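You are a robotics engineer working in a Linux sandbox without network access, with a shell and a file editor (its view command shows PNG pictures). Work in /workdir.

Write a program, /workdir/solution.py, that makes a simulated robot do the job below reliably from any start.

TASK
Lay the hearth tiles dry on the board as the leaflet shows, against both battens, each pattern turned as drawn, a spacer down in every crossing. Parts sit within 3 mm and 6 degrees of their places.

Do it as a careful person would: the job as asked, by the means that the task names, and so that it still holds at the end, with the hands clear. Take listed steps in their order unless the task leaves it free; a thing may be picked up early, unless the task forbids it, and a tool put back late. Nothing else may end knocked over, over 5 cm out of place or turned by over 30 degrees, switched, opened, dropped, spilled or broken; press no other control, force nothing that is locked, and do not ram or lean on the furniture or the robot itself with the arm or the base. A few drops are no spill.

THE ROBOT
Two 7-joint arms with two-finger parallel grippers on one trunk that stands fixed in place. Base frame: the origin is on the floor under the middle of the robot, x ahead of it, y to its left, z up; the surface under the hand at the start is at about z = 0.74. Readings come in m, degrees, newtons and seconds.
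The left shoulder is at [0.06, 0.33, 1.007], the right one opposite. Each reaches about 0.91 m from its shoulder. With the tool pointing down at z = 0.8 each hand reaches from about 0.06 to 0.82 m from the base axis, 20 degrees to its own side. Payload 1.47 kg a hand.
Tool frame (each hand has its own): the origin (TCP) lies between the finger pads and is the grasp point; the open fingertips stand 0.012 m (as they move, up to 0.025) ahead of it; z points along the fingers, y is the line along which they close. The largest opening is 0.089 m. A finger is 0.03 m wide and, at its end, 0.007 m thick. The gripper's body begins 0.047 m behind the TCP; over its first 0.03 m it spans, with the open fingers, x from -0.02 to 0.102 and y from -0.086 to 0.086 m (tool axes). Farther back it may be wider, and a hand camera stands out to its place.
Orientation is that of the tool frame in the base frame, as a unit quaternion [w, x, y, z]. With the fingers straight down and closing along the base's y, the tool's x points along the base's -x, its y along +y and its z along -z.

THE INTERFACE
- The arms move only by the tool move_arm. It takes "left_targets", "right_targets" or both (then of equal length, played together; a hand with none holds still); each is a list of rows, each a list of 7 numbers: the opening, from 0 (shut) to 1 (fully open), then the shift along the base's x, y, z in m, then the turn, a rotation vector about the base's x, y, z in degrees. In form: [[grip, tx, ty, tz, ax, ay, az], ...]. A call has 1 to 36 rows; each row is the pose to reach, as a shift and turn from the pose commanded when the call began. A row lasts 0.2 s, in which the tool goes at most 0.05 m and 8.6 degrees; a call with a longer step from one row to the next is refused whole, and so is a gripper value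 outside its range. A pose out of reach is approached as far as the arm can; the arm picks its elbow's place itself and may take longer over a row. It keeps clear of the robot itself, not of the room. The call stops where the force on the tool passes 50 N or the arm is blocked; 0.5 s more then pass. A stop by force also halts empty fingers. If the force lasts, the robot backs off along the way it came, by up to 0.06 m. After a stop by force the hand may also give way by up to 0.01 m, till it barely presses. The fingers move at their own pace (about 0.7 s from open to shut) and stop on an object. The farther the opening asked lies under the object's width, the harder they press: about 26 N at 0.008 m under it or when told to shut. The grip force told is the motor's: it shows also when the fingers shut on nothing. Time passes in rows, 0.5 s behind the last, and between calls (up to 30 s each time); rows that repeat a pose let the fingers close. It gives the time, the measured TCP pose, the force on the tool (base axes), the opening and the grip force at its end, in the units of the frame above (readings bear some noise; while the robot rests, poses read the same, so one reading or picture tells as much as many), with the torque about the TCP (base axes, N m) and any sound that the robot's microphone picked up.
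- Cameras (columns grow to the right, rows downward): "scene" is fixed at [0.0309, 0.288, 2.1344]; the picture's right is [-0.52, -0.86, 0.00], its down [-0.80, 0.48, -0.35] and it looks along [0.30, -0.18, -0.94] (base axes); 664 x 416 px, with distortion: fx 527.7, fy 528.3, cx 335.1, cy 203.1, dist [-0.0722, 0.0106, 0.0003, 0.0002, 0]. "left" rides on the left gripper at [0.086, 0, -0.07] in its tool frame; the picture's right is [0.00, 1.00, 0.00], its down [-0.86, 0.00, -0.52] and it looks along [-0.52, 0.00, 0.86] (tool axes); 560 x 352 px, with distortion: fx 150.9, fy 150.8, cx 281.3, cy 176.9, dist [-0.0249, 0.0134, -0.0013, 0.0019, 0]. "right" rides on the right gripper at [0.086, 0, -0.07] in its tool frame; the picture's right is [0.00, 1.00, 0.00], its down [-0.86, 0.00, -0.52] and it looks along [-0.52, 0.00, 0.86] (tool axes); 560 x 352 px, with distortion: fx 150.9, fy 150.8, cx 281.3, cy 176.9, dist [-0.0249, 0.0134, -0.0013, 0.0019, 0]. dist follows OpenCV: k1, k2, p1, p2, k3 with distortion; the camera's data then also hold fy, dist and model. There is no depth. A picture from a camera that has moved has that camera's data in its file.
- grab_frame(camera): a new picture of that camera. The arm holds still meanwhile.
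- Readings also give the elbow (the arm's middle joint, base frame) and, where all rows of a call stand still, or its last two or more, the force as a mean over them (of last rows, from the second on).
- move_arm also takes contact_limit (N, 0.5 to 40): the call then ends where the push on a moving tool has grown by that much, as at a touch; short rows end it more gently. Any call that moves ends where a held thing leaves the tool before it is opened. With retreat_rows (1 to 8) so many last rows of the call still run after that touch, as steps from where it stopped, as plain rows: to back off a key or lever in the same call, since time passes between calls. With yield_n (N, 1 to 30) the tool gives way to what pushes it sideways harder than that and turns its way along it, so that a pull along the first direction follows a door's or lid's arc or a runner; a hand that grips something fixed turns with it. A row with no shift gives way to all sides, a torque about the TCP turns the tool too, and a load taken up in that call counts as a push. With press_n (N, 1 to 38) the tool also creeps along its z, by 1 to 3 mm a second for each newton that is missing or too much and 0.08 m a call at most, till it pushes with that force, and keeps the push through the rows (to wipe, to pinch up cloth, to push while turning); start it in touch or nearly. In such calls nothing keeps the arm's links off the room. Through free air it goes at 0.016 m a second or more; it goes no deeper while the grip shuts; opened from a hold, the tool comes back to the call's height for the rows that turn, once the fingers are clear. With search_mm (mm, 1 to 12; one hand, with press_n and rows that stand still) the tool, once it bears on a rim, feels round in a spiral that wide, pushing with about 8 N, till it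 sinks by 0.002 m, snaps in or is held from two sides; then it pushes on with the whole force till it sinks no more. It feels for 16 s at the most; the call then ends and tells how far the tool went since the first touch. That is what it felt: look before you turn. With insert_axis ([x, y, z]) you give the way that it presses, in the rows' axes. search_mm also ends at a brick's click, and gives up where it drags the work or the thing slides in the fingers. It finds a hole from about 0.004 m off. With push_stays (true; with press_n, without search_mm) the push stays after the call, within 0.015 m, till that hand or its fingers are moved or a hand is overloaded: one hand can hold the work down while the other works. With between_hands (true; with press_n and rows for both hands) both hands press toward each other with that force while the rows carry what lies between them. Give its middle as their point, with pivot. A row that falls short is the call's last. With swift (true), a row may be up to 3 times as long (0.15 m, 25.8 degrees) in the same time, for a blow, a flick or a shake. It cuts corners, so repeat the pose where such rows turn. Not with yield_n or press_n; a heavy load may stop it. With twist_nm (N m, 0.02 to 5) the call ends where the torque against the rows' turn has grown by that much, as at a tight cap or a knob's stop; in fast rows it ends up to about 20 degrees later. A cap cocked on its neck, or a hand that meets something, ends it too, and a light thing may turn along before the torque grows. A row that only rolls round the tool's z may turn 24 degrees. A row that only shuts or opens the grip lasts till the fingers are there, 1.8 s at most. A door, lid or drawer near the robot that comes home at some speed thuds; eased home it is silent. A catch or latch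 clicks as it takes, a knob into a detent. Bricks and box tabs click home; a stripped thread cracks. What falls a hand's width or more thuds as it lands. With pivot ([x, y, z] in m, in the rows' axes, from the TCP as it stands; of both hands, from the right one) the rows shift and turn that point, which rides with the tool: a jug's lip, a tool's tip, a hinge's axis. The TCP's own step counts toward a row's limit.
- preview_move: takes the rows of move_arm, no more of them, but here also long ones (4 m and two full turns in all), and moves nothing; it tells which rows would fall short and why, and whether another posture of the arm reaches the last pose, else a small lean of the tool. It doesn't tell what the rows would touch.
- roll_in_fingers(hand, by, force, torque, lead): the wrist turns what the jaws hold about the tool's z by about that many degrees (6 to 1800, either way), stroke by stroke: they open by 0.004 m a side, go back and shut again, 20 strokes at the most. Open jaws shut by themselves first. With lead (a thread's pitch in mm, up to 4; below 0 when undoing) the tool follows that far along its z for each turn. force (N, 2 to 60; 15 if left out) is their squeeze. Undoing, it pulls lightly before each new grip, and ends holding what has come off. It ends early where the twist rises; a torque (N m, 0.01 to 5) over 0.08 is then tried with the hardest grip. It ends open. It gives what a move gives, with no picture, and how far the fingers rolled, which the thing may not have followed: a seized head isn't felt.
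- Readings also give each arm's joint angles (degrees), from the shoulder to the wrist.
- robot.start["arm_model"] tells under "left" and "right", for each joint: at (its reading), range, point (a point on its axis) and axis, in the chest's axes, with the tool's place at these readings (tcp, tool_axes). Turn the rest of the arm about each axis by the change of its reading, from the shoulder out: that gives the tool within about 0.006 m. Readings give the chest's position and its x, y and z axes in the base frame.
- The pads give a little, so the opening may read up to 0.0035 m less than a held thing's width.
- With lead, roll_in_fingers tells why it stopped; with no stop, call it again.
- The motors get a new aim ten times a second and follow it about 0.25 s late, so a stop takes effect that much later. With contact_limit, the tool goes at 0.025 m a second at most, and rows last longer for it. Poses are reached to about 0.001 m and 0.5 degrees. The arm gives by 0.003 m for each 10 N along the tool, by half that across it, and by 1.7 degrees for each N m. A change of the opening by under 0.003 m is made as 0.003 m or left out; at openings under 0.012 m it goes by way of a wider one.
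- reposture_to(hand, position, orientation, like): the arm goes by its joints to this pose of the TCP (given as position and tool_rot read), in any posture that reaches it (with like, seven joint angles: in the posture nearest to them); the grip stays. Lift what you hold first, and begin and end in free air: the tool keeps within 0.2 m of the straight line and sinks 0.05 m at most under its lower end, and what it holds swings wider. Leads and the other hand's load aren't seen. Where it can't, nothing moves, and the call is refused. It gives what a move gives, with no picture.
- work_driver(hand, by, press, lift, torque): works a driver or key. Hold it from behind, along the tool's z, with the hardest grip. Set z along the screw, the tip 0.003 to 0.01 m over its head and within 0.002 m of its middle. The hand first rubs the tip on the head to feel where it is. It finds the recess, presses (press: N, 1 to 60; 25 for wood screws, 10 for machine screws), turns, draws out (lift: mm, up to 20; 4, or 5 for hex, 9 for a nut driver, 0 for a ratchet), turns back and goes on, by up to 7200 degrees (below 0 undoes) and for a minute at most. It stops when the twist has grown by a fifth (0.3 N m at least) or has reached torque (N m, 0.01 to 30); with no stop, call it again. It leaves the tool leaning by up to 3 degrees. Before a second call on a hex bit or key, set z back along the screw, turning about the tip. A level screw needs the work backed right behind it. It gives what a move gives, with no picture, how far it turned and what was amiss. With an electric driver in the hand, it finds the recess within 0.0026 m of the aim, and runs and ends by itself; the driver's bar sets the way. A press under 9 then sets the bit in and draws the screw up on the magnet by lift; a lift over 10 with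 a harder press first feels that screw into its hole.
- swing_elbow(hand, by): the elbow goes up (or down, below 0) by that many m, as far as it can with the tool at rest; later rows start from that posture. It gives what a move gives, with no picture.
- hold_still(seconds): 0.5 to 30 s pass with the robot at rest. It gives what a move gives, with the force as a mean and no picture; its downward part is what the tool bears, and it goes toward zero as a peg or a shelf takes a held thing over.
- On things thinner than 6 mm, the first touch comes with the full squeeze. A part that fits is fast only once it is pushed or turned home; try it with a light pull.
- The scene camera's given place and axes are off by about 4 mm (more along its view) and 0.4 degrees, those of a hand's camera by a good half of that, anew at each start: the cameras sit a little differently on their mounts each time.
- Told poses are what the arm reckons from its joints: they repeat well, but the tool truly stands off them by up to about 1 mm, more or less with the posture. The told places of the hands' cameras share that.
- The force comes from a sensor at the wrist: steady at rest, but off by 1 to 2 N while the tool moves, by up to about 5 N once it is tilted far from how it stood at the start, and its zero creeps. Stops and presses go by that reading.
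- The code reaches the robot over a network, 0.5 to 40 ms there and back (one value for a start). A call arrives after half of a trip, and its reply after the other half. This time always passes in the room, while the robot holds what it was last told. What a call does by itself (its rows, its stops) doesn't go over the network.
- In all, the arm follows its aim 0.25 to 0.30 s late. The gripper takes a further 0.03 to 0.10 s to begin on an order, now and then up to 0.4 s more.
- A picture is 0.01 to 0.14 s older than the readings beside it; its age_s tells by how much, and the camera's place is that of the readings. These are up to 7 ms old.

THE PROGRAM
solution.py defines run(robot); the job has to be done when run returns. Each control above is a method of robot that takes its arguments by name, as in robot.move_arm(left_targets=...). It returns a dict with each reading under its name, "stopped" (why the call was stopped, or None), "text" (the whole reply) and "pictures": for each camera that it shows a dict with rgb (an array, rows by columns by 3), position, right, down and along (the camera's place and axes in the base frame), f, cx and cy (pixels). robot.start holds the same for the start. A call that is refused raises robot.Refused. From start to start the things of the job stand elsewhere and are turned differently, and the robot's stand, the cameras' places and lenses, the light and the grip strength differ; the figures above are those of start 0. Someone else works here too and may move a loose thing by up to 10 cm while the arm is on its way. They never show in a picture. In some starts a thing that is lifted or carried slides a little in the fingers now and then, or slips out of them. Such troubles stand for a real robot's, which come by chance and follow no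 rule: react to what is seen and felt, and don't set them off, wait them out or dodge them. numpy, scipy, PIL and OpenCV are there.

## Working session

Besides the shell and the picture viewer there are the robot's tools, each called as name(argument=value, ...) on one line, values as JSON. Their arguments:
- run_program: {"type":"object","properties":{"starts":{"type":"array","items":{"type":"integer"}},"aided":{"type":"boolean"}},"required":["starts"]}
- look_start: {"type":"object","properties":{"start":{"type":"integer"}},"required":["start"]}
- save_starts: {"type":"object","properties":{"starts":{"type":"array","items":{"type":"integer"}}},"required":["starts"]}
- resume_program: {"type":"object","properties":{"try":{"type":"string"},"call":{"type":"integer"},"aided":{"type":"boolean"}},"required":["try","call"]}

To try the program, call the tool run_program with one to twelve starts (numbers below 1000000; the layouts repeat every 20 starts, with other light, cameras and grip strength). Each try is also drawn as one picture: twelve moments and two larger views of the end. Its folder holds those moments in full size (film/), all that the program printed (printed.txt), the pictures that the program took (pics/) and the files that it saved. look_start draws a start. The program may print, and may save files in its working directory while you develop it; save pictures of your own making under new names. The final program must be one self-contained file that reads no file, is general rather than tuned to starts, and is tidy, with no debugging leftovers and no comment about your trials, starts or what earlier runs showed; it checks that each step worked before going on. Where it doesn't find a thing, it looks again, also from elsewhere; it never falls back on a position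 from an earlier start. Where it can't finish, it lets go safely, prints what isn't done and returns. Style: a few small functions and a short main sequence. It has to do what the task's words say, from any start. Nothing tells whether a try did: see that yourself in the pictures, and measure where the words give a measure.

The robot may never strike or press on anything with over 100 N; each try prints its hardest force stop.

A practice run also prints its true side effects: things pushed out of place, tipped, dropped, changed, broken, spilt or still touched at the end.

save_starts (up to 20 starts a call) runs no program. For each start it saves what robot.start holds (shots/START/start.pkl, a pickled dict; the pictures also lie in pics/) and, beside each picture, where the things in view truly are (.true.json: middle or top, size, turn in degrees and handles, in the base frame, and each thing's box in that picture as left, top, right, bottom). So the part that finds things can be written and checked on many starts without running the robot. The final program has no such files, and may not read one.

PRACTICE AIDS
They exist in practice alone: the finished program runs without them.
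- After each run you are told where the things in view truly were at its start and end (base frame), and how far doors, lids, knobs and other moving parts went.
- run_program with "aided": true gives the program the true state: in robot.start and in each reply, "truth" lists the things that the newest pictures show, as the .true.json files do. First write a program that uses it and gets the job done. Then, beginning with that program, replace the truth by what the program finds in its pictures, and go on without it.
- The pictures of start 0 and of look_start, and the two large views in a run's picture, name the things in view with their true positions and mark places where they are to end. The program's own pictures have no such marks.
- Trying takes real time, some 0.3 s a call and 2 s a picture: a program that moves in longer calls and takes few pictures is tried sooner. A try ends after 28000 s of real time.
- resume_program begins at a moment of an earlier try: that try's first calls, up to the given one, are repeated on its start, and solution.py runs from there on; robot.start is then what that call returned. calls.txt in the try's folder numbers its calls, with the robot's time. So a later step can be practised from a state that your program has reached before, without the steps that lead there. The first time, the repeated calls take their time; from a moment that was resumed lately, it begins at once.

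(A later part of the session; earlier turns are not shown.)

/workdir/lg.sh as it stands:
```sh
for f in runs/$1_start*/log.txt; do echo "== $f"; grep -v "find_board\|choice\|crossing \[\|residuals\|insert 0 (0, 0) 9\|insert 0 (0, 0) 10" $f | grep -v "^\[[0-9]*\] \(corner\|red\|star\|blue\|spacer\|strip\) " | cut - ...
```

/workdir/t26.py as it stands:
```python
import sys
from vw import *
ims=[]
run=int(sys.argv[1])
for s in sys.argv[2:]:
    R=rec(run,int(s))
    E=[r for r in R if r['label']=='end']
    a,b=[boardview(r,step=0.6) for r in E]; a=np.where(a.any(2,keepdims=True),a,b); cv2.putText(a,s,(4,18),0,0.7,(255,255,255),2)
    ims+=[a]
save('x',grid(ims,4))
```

```bash
cd /workdir; sh lg.sh 058 170 | grep -v "CHECK\|LAID\|SEATED\|insert 0\|survey\|gauge\|  board \|UNFOLD\|TROUBLE dropped" | head -190; python t26.py 58 90 85 88 93; cp final_v7.py solution.py
```

```text
== runs/058_start85/log.txt
[261]   down 2.30 52.00
[313]   DROPPED at [ 57.68 -80.06]
[319]   lies [(0.07, [528.0, -64.0, 776.0], 41, 1)] []
[336]   insert 3 (0, 0.7) -0.50
[353]   DROPPED at [ 114.51 -132.59]
[359]   lies [(0.12, [474.0, -126.0, 764.0], -7, 2)] []
[385]   DROPPED at [150.34 -60.14]
[393]   lies [(0.06, [543.0, -160.0, 776.0], 55, 4)] []
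[397]   FORCED BACK
[403]   OPEN red [-0.   1.1] 
[405]   OPEN corner [0.7 0.5] 
[411]   DRAG right corner [ 0.  -0.7] [0.02 0.41]
[413]   OPEN blue [-1.09 -0.  ] 
[418]   DRAG right blue [-0.01  1.09] [-0.18  0.29]
[420]   OPEN star [ 0.11 -0.  ] 
[420] TROUBLE the spacer does not go into its crossing
[426]   lies [(0.06, [544.0, -159.0, 776.0], -34, 1)] []
[562]   DRAG right corner [1.4 0.4] [ 0.37 -0.37]
[574]   DROPPED at [ -15.16 -254.91]
[582]   lies [(0.08, [312.0, -2.0, 749.0], 324, 97)] []
[587]   DRAG right spacer [16.  0.] [-10.9   -0.18]
[594]   lies [(0.07, [316.0, -1.0, 749.0], 234, 97)] []
Traceback (most recent call last):
  File "solution.py", line 1673, in run
    _run(Spy(robot))
    ~~~~^^^^^^^^^^^^
  File "solution.py", line 1598, in run
    lay_all(site)
    ~~~~~~~^^^^^^
  File "solution.py", line 1570, in lay_all
    lay(site, kind, place)
    ~~~^^^^^^^^^^^^^^^^^^^
  File "solution.py", line 1565, in lay
    persist(lambda: step(site, kind, place), 10, lambda: regroup(site))
    ~~~~~~~^^^^^^^^^^^^^^^^^^^^^^^^^^^^^^^^^^^^^^^^^^^^^^^^^^^^^^^^^^^^
  File "solution.py", line 1533, in persist
    return step()
  File "solution.py", line 1565, in <lambda>
    persist(lambda: step(site, kind, place), 10, lambda: regroup(site))
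                    ~~~~^^^^^^^^^^^^^^^^^^^
  File "solution.py", line 1472, in set_spacer
    if not insert(site, pick(site, kind, place)):
                        ~~~~^^^^^^^^^^^^^^^^^^^
  File "solution.py", line 1263, in pick
    if attempt < 2 and max(finger_room(site, stance, part) for stance in (takes if fallen else [take])) < -1:
                       ~~~^^^^^^^^^^^^^^^^^^^^^^^^^^^^^^^^^^^^^^^^^^^^^^^^^^^^^^^^^^^^^^^^^^^^^^^^^^^^^
ValueError: max() iterable argument is empty
== runs/058_start88/log.txt
[40] TROUBLE the views of the rosette tile disagree
[362]   DROPPED at [ 54. -63.]
[370]   lies [(0.06, [642.0, 142.0, 775.0], 31, 2)] []
[392]   insert 6 (0.8, -0.7) -0.60
[408]   DROPPED at [ 153.96 -169.  ]
[414]   lies [(0.08, [536.0, 44.0, 765.0], 42, 1)] []
[441]   DROPPED at [ 126.39 -170.45]
[447]   lies [(0.1, [535.0, 71.0, 764.0], -10, 1)] []
[452]   FORCED BACK
[458]   OPEN red [-1.1  0.5] 
[463]   DRAG left red [0.  1.1] [ 0.18 -0.29]
[465]   OPEN corner [0.  0.5] 
[467]   OPEN blue [-1.7 -0. ] 
[472]   DRAG left blue [0.  1.7] [-0.04 -0.7 ]
[474]   OPEN star [ 0.1 -0.1] 
[474] TROUBLE the spacer does not go into its crossing
[480]   lies [(0.08, [535.0, 71.0, 765.0], 81, 1)] []
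[527]   DRAG left corner [1.4 0.6] [-0.04 -0.26]
[533]   SHORT left [-0.38 -2.39  1.9 ] [6.2, 27.0, 12.0, 113.2, -8.6, 40.4, 143.5]
[535]   SHORT left [ 0.15  2.66 -3.07] [5.9, 26.0, 11.9, 113.3, -8.2, 41.4, 142.9]
[536]   DRAG left corner [0.4 2. ] [-0.13 -0.25]
[599]   DRAG left red [0.2 1.6] [-0.14 -0.46]
[642]   DROPPED at [ -13.09 -239.6 ]
[648]   lies [(0.08, [477.0, 234.0, 749.0], 182, 107)] []
[648]   STAND UP left [474.17 255.65 770.34 -86.24  19.03  -1.97] -88 3.92 [432.02 466.75 775.5  120.   -70.     0.  ] 19.16 99.82 [ 255.97  337.76 -147.02]
[654]   stood 1.60 12.00 [-64.5, 62.5, 11.5, 101.4, -127.4, -70.5, 20.7]
[663]   lies [(0.09, [439.0, 453.0, 752.0], 28, 1)] []
[728]   OPEN star [-1.1  1.7] 
[733]   DRAG left star [1.7 0.4] [-0.11 -0.04]
[735]   OPEN blue [0.  1.7] 
[740]   DRAG left blue [ 1.7 -0. ] [-0.16 -0.13]
[742]   OPEN corner [-0.5 -1.9] 
[747]   DRAG left corner [-1.9  0. ] [0.24 0.11]
[749]   OPEN red [ 0.1 -1.3] 
[754]   DRAG left red [-1.3 -0.1] [ 0.26 -0.13]
[754] TROUBLE the spacer does not go into its crossing
[761]   lies [(0.08, [439.0, 453.0, 752.0], 30, 1)] []
[788]   DROPPED at [ 133.62 -147.56]
[794]   lies [(0.07, [562.0, 64.0, 776.0], 50, 1)] []
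[813]   insert 4 (0, -0.7) 0.30
[829]   DROPPED at [  87.7  -178.41]
[835]   lies [(0.09, [527.0, 109.0, 765.0], 0, 3)] []
[840]   FORCED BACK
[846]   OPEN blue [-1.1  1.1] 
[851]   DRAG left blue [1.1 1.1] [-0.11 -0.37]
[853]   OPEN star [0.  0.5] 
[855]   OPEN red [-1.1 -0. ] 
[860]   DRAG left red [0.  1.1] [ 0.08 -0.17]
[862]   OPEN corner [ 0.1 -0.7] 
[867]   DRAG left corner [-0.7 -0.1] [ 0.13 -0.12]
[867] TROUBLE the spacer does not go into its crossing
[874]   lies [(0.07, [528.0, 109.0, 765.0], 1, 0)] []
[892]   insert 4 (0, -0.7) 0.20
== runs/058_start90/log.txt
[287]   down 2.20 52.00
[314]   DROPPED at [ 28.78 -34.21]
[322]   lies [(0.09, [382.0, -4.0, 776.0], 111, 3)] []
[353]   DROPPED at [95.57 21.14]
[359]   lies [(0.08, [445.0, 57.0, 772.0], 14, 2)] []
[386]   DROPPED at [136.01 -39.74]
[392]   lies [(0.07, [487.0, -1.0, 776.0], 49, 2)] []
[399]   FORCED BACK
[405]   OPEN red [-0.73  0.  ] 
[407] TROUBLE the red part is not to be felt
[414]   lies [(0.07, [488.0, -3.0, 776.0], 50, 2)] []
[426]   insert 1 (0.8, 0) -0.80
[547]   DROPPED at [ -26.63 -150.71]
[553]   lies [(0.16, [225.0, -124.0, 749.0], 167, 105)] []
[559]   lies [(0.09, [226.0, -124.0, 750.0], 80, 107)] []
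[559]   STAND UP right [ 248.17 -127.66  771.    170.69   18.77   -0.41] -88 7.30 [ 444.02 -394.75  775.5   240.    -70.      0.  ] 18.25 110.43 [ 267.97 -265.76 -147.02]
[564]   stood 2.00 12.10 [54.0, -95.0, -115.6, 140.2, -40.1, 41.4, -85.3]
[573]   lies [(0.1, [453.0, -381.0, 751.0], -29, 1)] []
[586]   insert 1 (0.8, 0) 7.80
[588]   insert 2 (-0.8, 0) -1.30
[604]   DROPPED at [  51.48 -141.68]
[610]   lies [(0.17, [293.0, -94.0, 748.0], 59, 81)] []
[616]   lies [(0.07, [294.0, -95.0, 749.0], 42, 109)] []
[621]   DRAG right spacer [ 0. 16.] [-0.51 -0.24]
[628]   lies [(0.07, [291.0, -92.0, 749.0], 56, 113)] []
[633]   DRAG right spacer [16.  0.] [-0.32 -0.28]
[640]   lies [(0.08, [291.0, -92.0, 749.0], 61, 110)] []
[640]   STAND UP right [ 312.42 -100.54  768.91  154.46   22.07   -3.66] -88 -2.50 [ 444.02 -394.75  775.5   240.    -70.      0.  ] 18.25 110.43 [ 267.97 -265.76 -147.02
[645]   stood 1.00 12.10 [54.4, -93.5, -116.0, 140.7, -38.4, 40.2, -86.8]
[654]   lies [(0.1, [453.0, -377.0, 751.0], 62, 2)] []
[669]   insert 2 (-0.8, 0) -0.90
[685]   DROPPED at [  42.51 -100.65]
[691]   lies [(0.08, [375.0, -33.0, 773.0], 229, 104)] []
[691]   STAND UP right [358.59 -20.02 795.19 -40.42  15.91  -0.82] -88 10.90 [ 444.02 -394.75  775.5   240.    -70.      0.  ] 18.25 110.43 [ 267.97 -265.76 -147.02]
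[696]   stood 2.40 12.10 [-13.7, 31.9, -28.4, 135.6, 80.9, 86.7, -166.4]
[705]   lies [(0.1, [451.0, -384.0, 751.0], 63, 2)] []
[710]   FORCED BACK
[716]   OPEN blue [-0.73  0.  ] 
[721]   DRAG right blue [-0.73 -0.06] [0.21 0.07]
[723]   OPEN star [0.47 0.  ] 
[725]   OPEN red [-0.   -0.76] 
[730]   DRAG right red [ 0.06 -0.76] [0.06 0.16]
[732]   OPEN corner [ 0.47 -0.71] 
[737]   DRAG right corner [ 0.52 -0.67] [0.07 0.44]
[737] TROUBLE the spacer does not go into its crossing
[744]   lies [(0.08, [451.0, -383.0, 752.0], -28, 2)] []
[783]   push right 1 180 0 from 25.28 -6.11 0.99 
[885] TROUBLE the strip part does not go home
[944]   DRAG right strip [-2.46 -0.2 ] [0.31 0.05]
== runs/058_start93/log.txt
[175]   DRAG right red [-0.4 -1.4] [-0.18  0.43]
[210] STOP stopped in row 18 (left hand): the held thing left the tool; the commanded pose is now the measured one
[210] TROUBLE a part slipped from the left hand
[217]   lies [(0.18, [484.0, 154.0, 766.0], 5, 0)] []
[334]   DROPPED at [  57.28 -185.89]
[340]   lies [(0.07, [409.0, 81.0, 765.0], 7, 1)] []
[367]   DROPPED at [108.99 -87.56]
[375]   lies [(0.08, [538.0, 48.0, 773.0], 136, 109)] []
[383]   DRAG left spacer [-15.45  -4.14] [0.47 0.42]
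[389]   lies [(0.07, [526.0, 58.0, 772.0], 134, 111)] []
[393]   SHORT left [3.47 0.37 5.4 ] [31.2, 21.5, 1.8, 117.9, -7.5, 35.3, -141.3]
[394]   PRESSED [4.5, 4.2, 14.1] None [515.2  45.7 812. ]
[395]   SHORT left [-4.23 -0.23 -5.9 ] [30.6, 20.9, 2.7, 118.3, -6.6, 36.5, -142.3]
[396]   DRAG left spacer [-18.38 -18.38] [ 0.11 -0.04]
[403]   lies [(0.07, [517.0, 47.0, 773.0], 155, 107)] []
[403]   STAND UP left [ 527.25   66.24  794.75 -116.63   19.09    1.31] -88 8.69 [432.16 376.4  775.5  280.   -70.     0.  ] 23.97 272.89 [ 412.47 -182.18 -147.02]
[409]   stood 6.20 12.00 [78.9, 57.7, -56.2, 126.4, -12.5, 60.0, 130.0]
[420]   lies [(0.08, [429.0, 395.0, 752.0], 11, 1)] []
[485]   OPEN red [-0.  0.] 
[487]   OPEN red [1.3 1.1] 
[492]   DRAG left red [ 0.4 -1.3] [-0.01  0.28]
[494]   OPEN blue [-4.1 -0. ] 
[498]   SHORT left [ 0.51 -2.3   1.9 ] [-11.3, 35.2, 46.2, 113.5, -35.3, 45.7, -79.8]
[500]   SHORT left [-0.9   3.1  -3.67] [-12.3, 34.1, 47.0, 113.8, -34.2, 46.8, -80.7]
[501]   DRAG left blue [-0.01  4.1 ] [ 0.24 -0.57]
[503]   OPEN blue [ 0.  -0.7] 
[508]   DRAG left blue [-0.7 -0. ] [ 0.29 -0.06]
[508] TROUBLE the spacer does not go into its crossing
[516]   lies [(0.07, [430.0, 394.0, 752.0], 13, 1)] []
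[545]   DROPPED at [ 179.12 -135.92]
[551]   lies [(0.08, [459.0, -39.0, 765.0], 75, 2)] []
[555]   FORCED BACK
[561]   OPEN red [-0.5  1.1] Traceback (most recent call last):
  File "/workdir/t26.py", line 8, in <module>
    a,b=[boardview(r,step=0.6) for r in E]; a=np.where(a.any(2,keepdims=True),a,b); cv2.putText(a,s,(4,18),0,0.7,(255,255,255),2)
    ^^^
ValueError: not enough values to unpack (expected 2, got 0)
```

```bash
cd /workdir && ls src && wc -l src/*.py && cat src/d_job.py
```

```text
a_head.py
b_vision.py
c_hand.py
d_job.py
e_steps.py
hand0.py
x_bench.py
x_cal.py
x_drag.py
x_drop.py
x_hard.py
x_reach.py
x_resume.py
x_search.py
x_survey.py
z_debug.py
  117 src/a_head.py
  404 src/b_vision.py
  184 src/c_hand.py
  289 src/d_job.py
  612 src/e_steps.py
   38 src/hand0.py
   55 src/x_bench.py
   22 src/x_cal.py
   38 src/x_drag.py
   25 src/x_drop.py
   22 src/x_hard.py
   20 src/x_reach.py
   18 src/x_resume.py
   26 src/x_search.py
    5 src/x_survey.py
   71 src/z_debug.py
 1946 total


# ---------------------------------------------------------------- the work place

LEANS = (0, 6, -6, 12, -12, 20, -20)
FIELD = (180, -560), (900, 720)
FIXTURE_RIM, FIXTURE_TOP = 42, TABLE + 100  # room for a box's wooden holder, which looks like the table
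# Each as the wrist's turn, the tile's place beside and ahead of the camera, and the camera's height.
GAUGE_VIEWS = [(45, 0, 0, 1000), (45, 70, 0, 890), (90, -70, 45, 890), (135, 0, 0, 890), (180, 70, 45, 890),
               (180, 0, 0, 1000), (225, -70, 0, 890), (270, 0, 55, 890), (315, 0, 0, 890)]


def part_matches(plan, kind, yaws, leeway):
    shape = KINDS[kind]
    return plan.matches(lambda points: draw_part(kind, points),
                        np.hypot(*shape.half) + 8, yaws, shape.shade, shape.worst + leeway)


def find_parts(plan, kinds, step, leeway=0.0):
    """The parts of these kinds that a plan shows, the surest first."""
    found = [(misfit, Part(kind, pose)) for kind in kinds for misfit, pose in part_matches(
        plan, kind, np.arange(0, KINDS[kind].symmetry, step / 2 if kind == 'strip' else step), leeway)]
    parts = []
    for _, part in sorted(found, key=lambda match: match[0]):
        if all(outside(KINDS[other.kind].half, to_local(other.pose, part.pose[:2])) > 8 for other in parts):
            parts.append(part)
    return parts


def large(mask, width):
    """What is left of a mask where it is at least that many cells wide."""
    return cv2.morphologyEx(mask.astype('u1'), cv2.MORPH_OPEN, np.ones((width, width), 'u1')) > 0


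def blobs(mask, step):
    """The labels of those patches of a mask that are much larger than a part; 0 elsewhere."""
    labels = ndimage.label(large(mask, 5))[0]
    return labels * (np.bincount(labels.ravel())[labels] * step ** 2 > 6500)


class Site:
    """The two hands, and what is known of the table. Laid parts have their pose in the board's frame."""

    def __init__(self, robot):
        self.hands = [Hand(robot, 'right'), Hand(robot, 'left')]
        self.hand = self.hands[0]
        self.room = self.taken = self.landed = self.lost = None
        self.loose, self.laid, self.spots, self.failed, self.blanks, self.fixtures = [], [], [], [], [], []

    @property
    def board(self):
        """The board's pose as the hand at work has it; the two arms reckon a little differently."""
        return self.hand.board

    # ---- getting about

    def headroom(self, stance):
        """How far the gripper keeps from the things that lean back, like the leaflet."""
        if self.room is None:
            return 100.0
        points = stance[:3] + HULL @ tool_axes(stance).T
        points[:, 0] -= 0.45 * (points[:, 2] - TABLE)
        return ndimage.map_coordinates(self.room, ((points[:, :2] - FIELD[0]) / 2).T, order=0, mode='nearest').min()

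    def sideroom(self, stance):
        """How far the gripper keeps from the fixtures that stand upright beside the work."""
        points = stance[:3] + HULL @ tool_axes(stance).T
        return min((np.maximum(outside(half, to_local(pose, points[:, :2])), 2 * (points[:, 2] - top)).min()
                    for pose, half, top in self.fixtures), default=100.0)

    def in_base(self, part):
        """A part on the board with its pose in the base frame."""
        return part._replace(pose=compose(self.board, part.pose))

    def parts(self):
        """All known parts, in the base frame."""
        return self.loose + [self.in_base(part) for part in self.laid]

    def forget(self, part):
        """Strike the loose part that lies at this one's place off the list."""
        self.loose = [other for other in self.loose if np.linalg.norm(middle_of(other) - middle_of(part)) > 8]

    def letdowns(self, part):
        """How often a part that was seen at this place turned out not to be there."""
        return sum(np.linalg.norm(part.pose[:2] - spot) < 12 for spot in self.blanks)

    def blocks(self, but=None):
        """The table, the board and all parts but one, each as pose, half sizes and top."""
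        blocks = [(compose(self.board, np.array(pose)), half, top) for pose, half, top in GROUND_BLOCKS]
        for part in self.parts():
            if part is not but:
                half = KNOB if part.kind == 'spacer' and part.base == SEAT else KINDS[part.kind].half
                blocks.append((part.pose, half, part.base + KINDS[part.kind].height))
        return blocks

    def clearance(self, points, but=None):
        """How far points keep from the blocks; height counts threefold."""
        return min(np.maximum(outside(half, to_local(pose, points[:, :2])), 3 * (points[:, 2] - top)).min()
                   for pose, half, top in self.blocks(but))

    def cost(self, hand, stance):
        setbacks = sum(name == hand.name and np.linalg.norm(old[:3] - stance[:3]) < 40
                       and abs(wrap(old[3] - stance[3])) < 40 for name, old in self.failed)
        return (hand.strain(stance) + np.interp(self.headroom(stance), (0, 8, 35), (30, 5, 0))
                + np.interp(self.sideroom(stance), (-60, 0, 8, 35), (90, 30, 5, 0)) + 6 * setbacks)

    def travel(self, hand, goal, opening=None, height=CRUISE, step=40):
        """Rise, cross at that height, drawing back from tall things as needed, and come down to goal."""
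        if hand is not self.hand:
            self.draw_back()
            self.hand = hand
        start = hand.stance
        ends = [raised(end, max(0, height - end[2])) for end in (start, goal)]

        def route(back):
            lane = max(start[0], goal[0]) - back
            way = [ends[0], *(np.r_[min(end[0], lane), end[1:]] for end in ends), ends[1], goal]
            return [b for a, b in zip([start] + way, way) if abs(b - a).max() > 0.01] or [goal]

        def worst(back):
            return max(self.cost(hand, row) for row in hand.path(route(back), 40)) + back / 60

        way = route(min(range(0, 200, 40), key=worst))
        try:
            if start[2] < height - 1 and opening not in (None, hand.asked):
                hand.move(way.pop(0))
            hand.move(*way or [goal], opening=opening, step=step)
        except Blocked:
            self.failed.append((hand.name, goal))
            raise

    def draw_back(self):
        """Take the hand at work to its own side, and unfold its arm there."""
        hand = self.hand
        with suppress(Trouble):
            self.travel(hand, hand.home)
        if hand.position[2] < 900:
            hand.feel(raised(hand.stance, 930 - hand.position[2]), step=5, contact_limit=5)
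        if hand.position[2] > 900:
            if hand.wound_up: log('  UNFOLD', hand.name, hand.joints)
            hand.unfold()
            if hand.wound_up: log('  STILL WOUND', hand.name, hand.joints)
        if np.linalg.norm(hand.position - hand.home[:3]) > 60:
            raise Trouble(f'the {hand.name} hand does not get clear')

    def look(self, hand, point, yaw, height=890, lead=0, opening=None, aside=0):
        """A view from over point, at about that yaw, with the point lead toward the fingers."""
        if hand is self.hand and hand.wound_up and not hand.holds:
            self.draw_back()
        stances = [np.r_[point + turned((CAMERA[0] - lead, aside), yaw + by), height + CAMERA[2], yaw + by, 0, 0]
                   for by in range(-180, 180, 15)]
        self.travel(hand, min(stances, key=lambda s: self.cost(hand, s) + abs(s[3] - yaw) / 45), opening)
        return hand.view()

    # ---- the board

    def board_edges(self, view):
        """The rows of the board's outline that show in a view, of the sides that show fairly well."""
        rows = BOARD_OUTLINE
        share = (SLAB + 11 - rows[:, 2:3]) / (view.eye[2] - rows[:, 2:3])
        over = rows[:, :2] + share * (to_local(self.board, view.eye[:2]) - rows[:, :2])
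        shown = view.pixels(at_height(to_world(self.board, rows[:, :2]), rows[:, 2]))[1]
        for part in filter(None, self.laid + [self.landed]):
            shown &= outside(KINDS[part.kind].half, to_local(part.pose, over)) > 7
        return rows[shown & ((rows[:, 3:] @ rows[shown, 3:].T > 0.5).sum(1) >= 6)]

    def find_board(self, views):
        """Find the board anywhere at first, later within a push of where it was."""
        plan = Plan(views, *FIELD, SLAB, 4)
        plan.tones = board_marks(plan.tones)
        known = self.board is not None
        yaws = self.board[2] + np.arange(-30, 31, 3) if known else np.arange(0, 360, 3)
        fits = []
        for misfit, middle in plan.matches(draw_board, 190, yaws, 1, 0.45):
            if len(fits) < 4 and not (known and np.linalg.norm(to_local(self.board, middle[:2]) - BOARD_MIDDLE) > 150):
                view = min(views, key=lambda view: np.linalg.norm(view.eye[:2] - middle[:2]))
                board, agreed = fit(view, BOARD_OUTLINE, compose(middle, np.r_[-BOARD_MIDDLE, 0]), 6, 2.5)
                fits.append((misfit + (1 - agreed) / 2, board))
        log('  find_board', [round(float(f[0]), 2) for f in fits])
        doubt, board = min(fits, key=lambda found: found[0], default=(1, None))
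        if doubt > 0.55:
            raise Trouble('the board is not to be seen')
        for hand in self.hands:
            hand.board, hand.evidence = board, np.eye(3)

    def look_for_board(self, hand):
        middle = to_world(self.board, BOARD_MIDDLE)
        self.find_board([self.look(hand, middle + (0, y * hand.side), 90 * hand.side, 990) for y in (-80, 60)])

    def board_in(self, view):
        """The board's pose in a close view; None if it is not about where it was."""
        rows = self.board_edges(view)
        if len(rows):
            board, agreed = fit(view, rows, self.board, 2, 0.6)
            if agreed < 0.8 or abs(relative(self.board, board)).max() > 1.5: log('  board', self.hand.name, relative(self.board, board), agreed, len(rows))
            if agreed > 0.65 and slab_shows(view, rows, board):
                return board
        log('  BOARD not seen', len(rows))
        return None

    def look_at_work(self, hand, point, yaw, lead=0, opening=None, height=890):
        """A view from over a point of the board, which also keeps the board's pose up to date."""
        for _ in range(2):
            view = self.look(hand, to_world(self.board, point), yaw, height, lead, opening)
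            board = self.board_in(view)
            if board is not None:
                rows = self.board_edges(view)
                distances = np.linalg.norm(at_height(to_world(board, rows[:, :2]), SLAB) - view.eye, axis=1)
                arms = lever(rows) * (200 / distances[:, None]) ** 2
                hand.evidence = 0.6 * hand.evidence + arms.T @ arms + np.eye(3)
                change = np.linalg.solve(hand.evidence, arms.T @ arms @ relative(hand.board, board))
                hand.board = compose(hand.board, change)
                return view
            self.look_for_board(hand)
        raise Trouble('the board is not to be made out')

    def gauge_height(self, hand):
        """Find by touch how far the hand's told height is off."""
        self.look_for_board(hand)
        middle = to_world(self.board, BOARD_MIDDLE)
        bearing = hand.bearing(middle)
        spot = tips_at(middle - 45 * heading(bearing), SLAB, bearing + 90 * hand.side, 0, 0)
        self.travel(hand, raised(spot, 12), 0)
        rise = hand.touch(spot, 6)
        if abs(rise) > 4:
            raise Trouble('the board is not to be felt')
        hand.rise, hand.aim = hand.rise + rise, hand.aim - (0, 0, rise)

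    def gauge_camera(self, hand):
        """Find the camera's mount from views all round a rosette tile."""
        spot = min((part.pose[:2] for part in self.loose if part.kind == 'blue'), default=None,
                   key=lambda spot: np.linalg.norm(spot - hand.shoulder[:2]))
        if spot is None:
            raise Trouble('no rosette tile is to be seen')
        views, poses = [], []
        for turn, aside, lead, height in GAUGE_VIEWS:
            views.append(self.look(hand, spot, hand.bearing(spot) + turn * hand.side, height, lead, aside=aside))
            found = find_parts(Plan(views[-1:], spot - 60, spot + 60, TABLE + 11, 1.5), ['blue'], 7.5, 0.15)
            if not found:
                raise Trouble('the rosette tile is gone')
            poses.append(found[0].pose)
            record(self, views[-1], 'gauge', 'blue', poses[-1], None)
        mount, doubt = calibrate(views, poses)
        log('gauge', hand.name, hand.rise, mount, doubt)
        if doubt > 1.2:
            raise Trouble('the views of the rosette tile disagree')
        hand.mount = mount

    # ---- the table

    def map_table(self, plan):
        """Note the leaflets and fixtures that a plan shows; gives the mask of the table that they leave free."""
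        wood = large(plan.seen & (np.linalg.norm(plan.tones[..., :2], axis=-1) < 0.13), 15)
        middle, size, yaw = cv2.minAreaRect(plan.xy[wood].astype('f4'))
        free = outside(np.array(size) / 2, to_local(np.r_[middle, yaw], plan.xy)) < -4
        free &= outside(BOARD_HALF, to_local(self.board, plan.xy) - BOARD_MIDDLE) > 4
        tall = np.maximum.accumulate(blobs(free & (plan.tones[..., 1] < -0.1), plan.step) > 0)
        self.room = ndimage.distance_transform_edt(~tall) * plan.step
        boxes = blobs(tall & (plan.tones[..., 1] < -0.45), plan.step)
        spans = [plan.xy[boxes == label] for label in np.unique(boxes)[1:]]
        self.fixtures = [(np.r_[(span.min(0) + span.max(0)) / 2, 0], np.ptp(span, axis=0) / 2 + FIXTURE_RIM,
                          FIXTURE_TOP) for span in spans]
        debug_keep(tall)
        return free & plan.seen & ~tall

    def survey(self):
        """Sweep the table with both hands for the board, the loose parts and what stands tall."""
        xs = [490] if self.board is None else to_world(self.board, BOARD_MIDDLE)[0] + np.array([-140, 30])
        spots = [*((x, 330, 90) for x in xs), (xs[-1], 380, 180), *((x, 70, 90) for x in xs[::-1])]
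        views = [self.look(hand, np.array([x, y * hand.side]), yaw * hand.side, 1030)
                 for hand in sorted(self.hands, key=lambda hand: hand is not self.hand) for x, y, yaw in spots]
        self.find_board(views)
        plan = Plan(views, *FIELD, TABLE + 11)
        free = self.map_table(plan) & (np.linalg.norm(plan.xy - to_world(self.board, BOARD_MIDDLE), axis=-1) < 580)
        parts = [part for part in find_parts(plan, KINDS, 10, 0.25)
                 if free[tuple(np.round((part.pose[:2] - FIELD[0]) / plan.step).astype(int))]]
        parts.sort(key=self.letdowns)
        missing = Counter(kind for kind, _ in leaflet()) - Counter(part.kind for part in self.laid)
        self.loose = [part for kind in missing for part in [p for p in parts if p.kind == kind][:missing[kind]]]
        debug_survey(self, plan)


def measure(view, kind, pose, base, shift, turn):
    """The exact pose of a part that stands on base near that pose, and the support for it."""
    top = base + KINDS[kind].height
    half, foot = KNOB if kind == 'spacer' else KINDS[kind].half, top if kind in ('spacer', 'strip') else base
    for reach in ((shift, turn), (1.5, 2)):
        pose, agreed = fit(view, box_outline(half, pose, foot, top, view.eye), pose, *reach)
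    return pose, agreed
```

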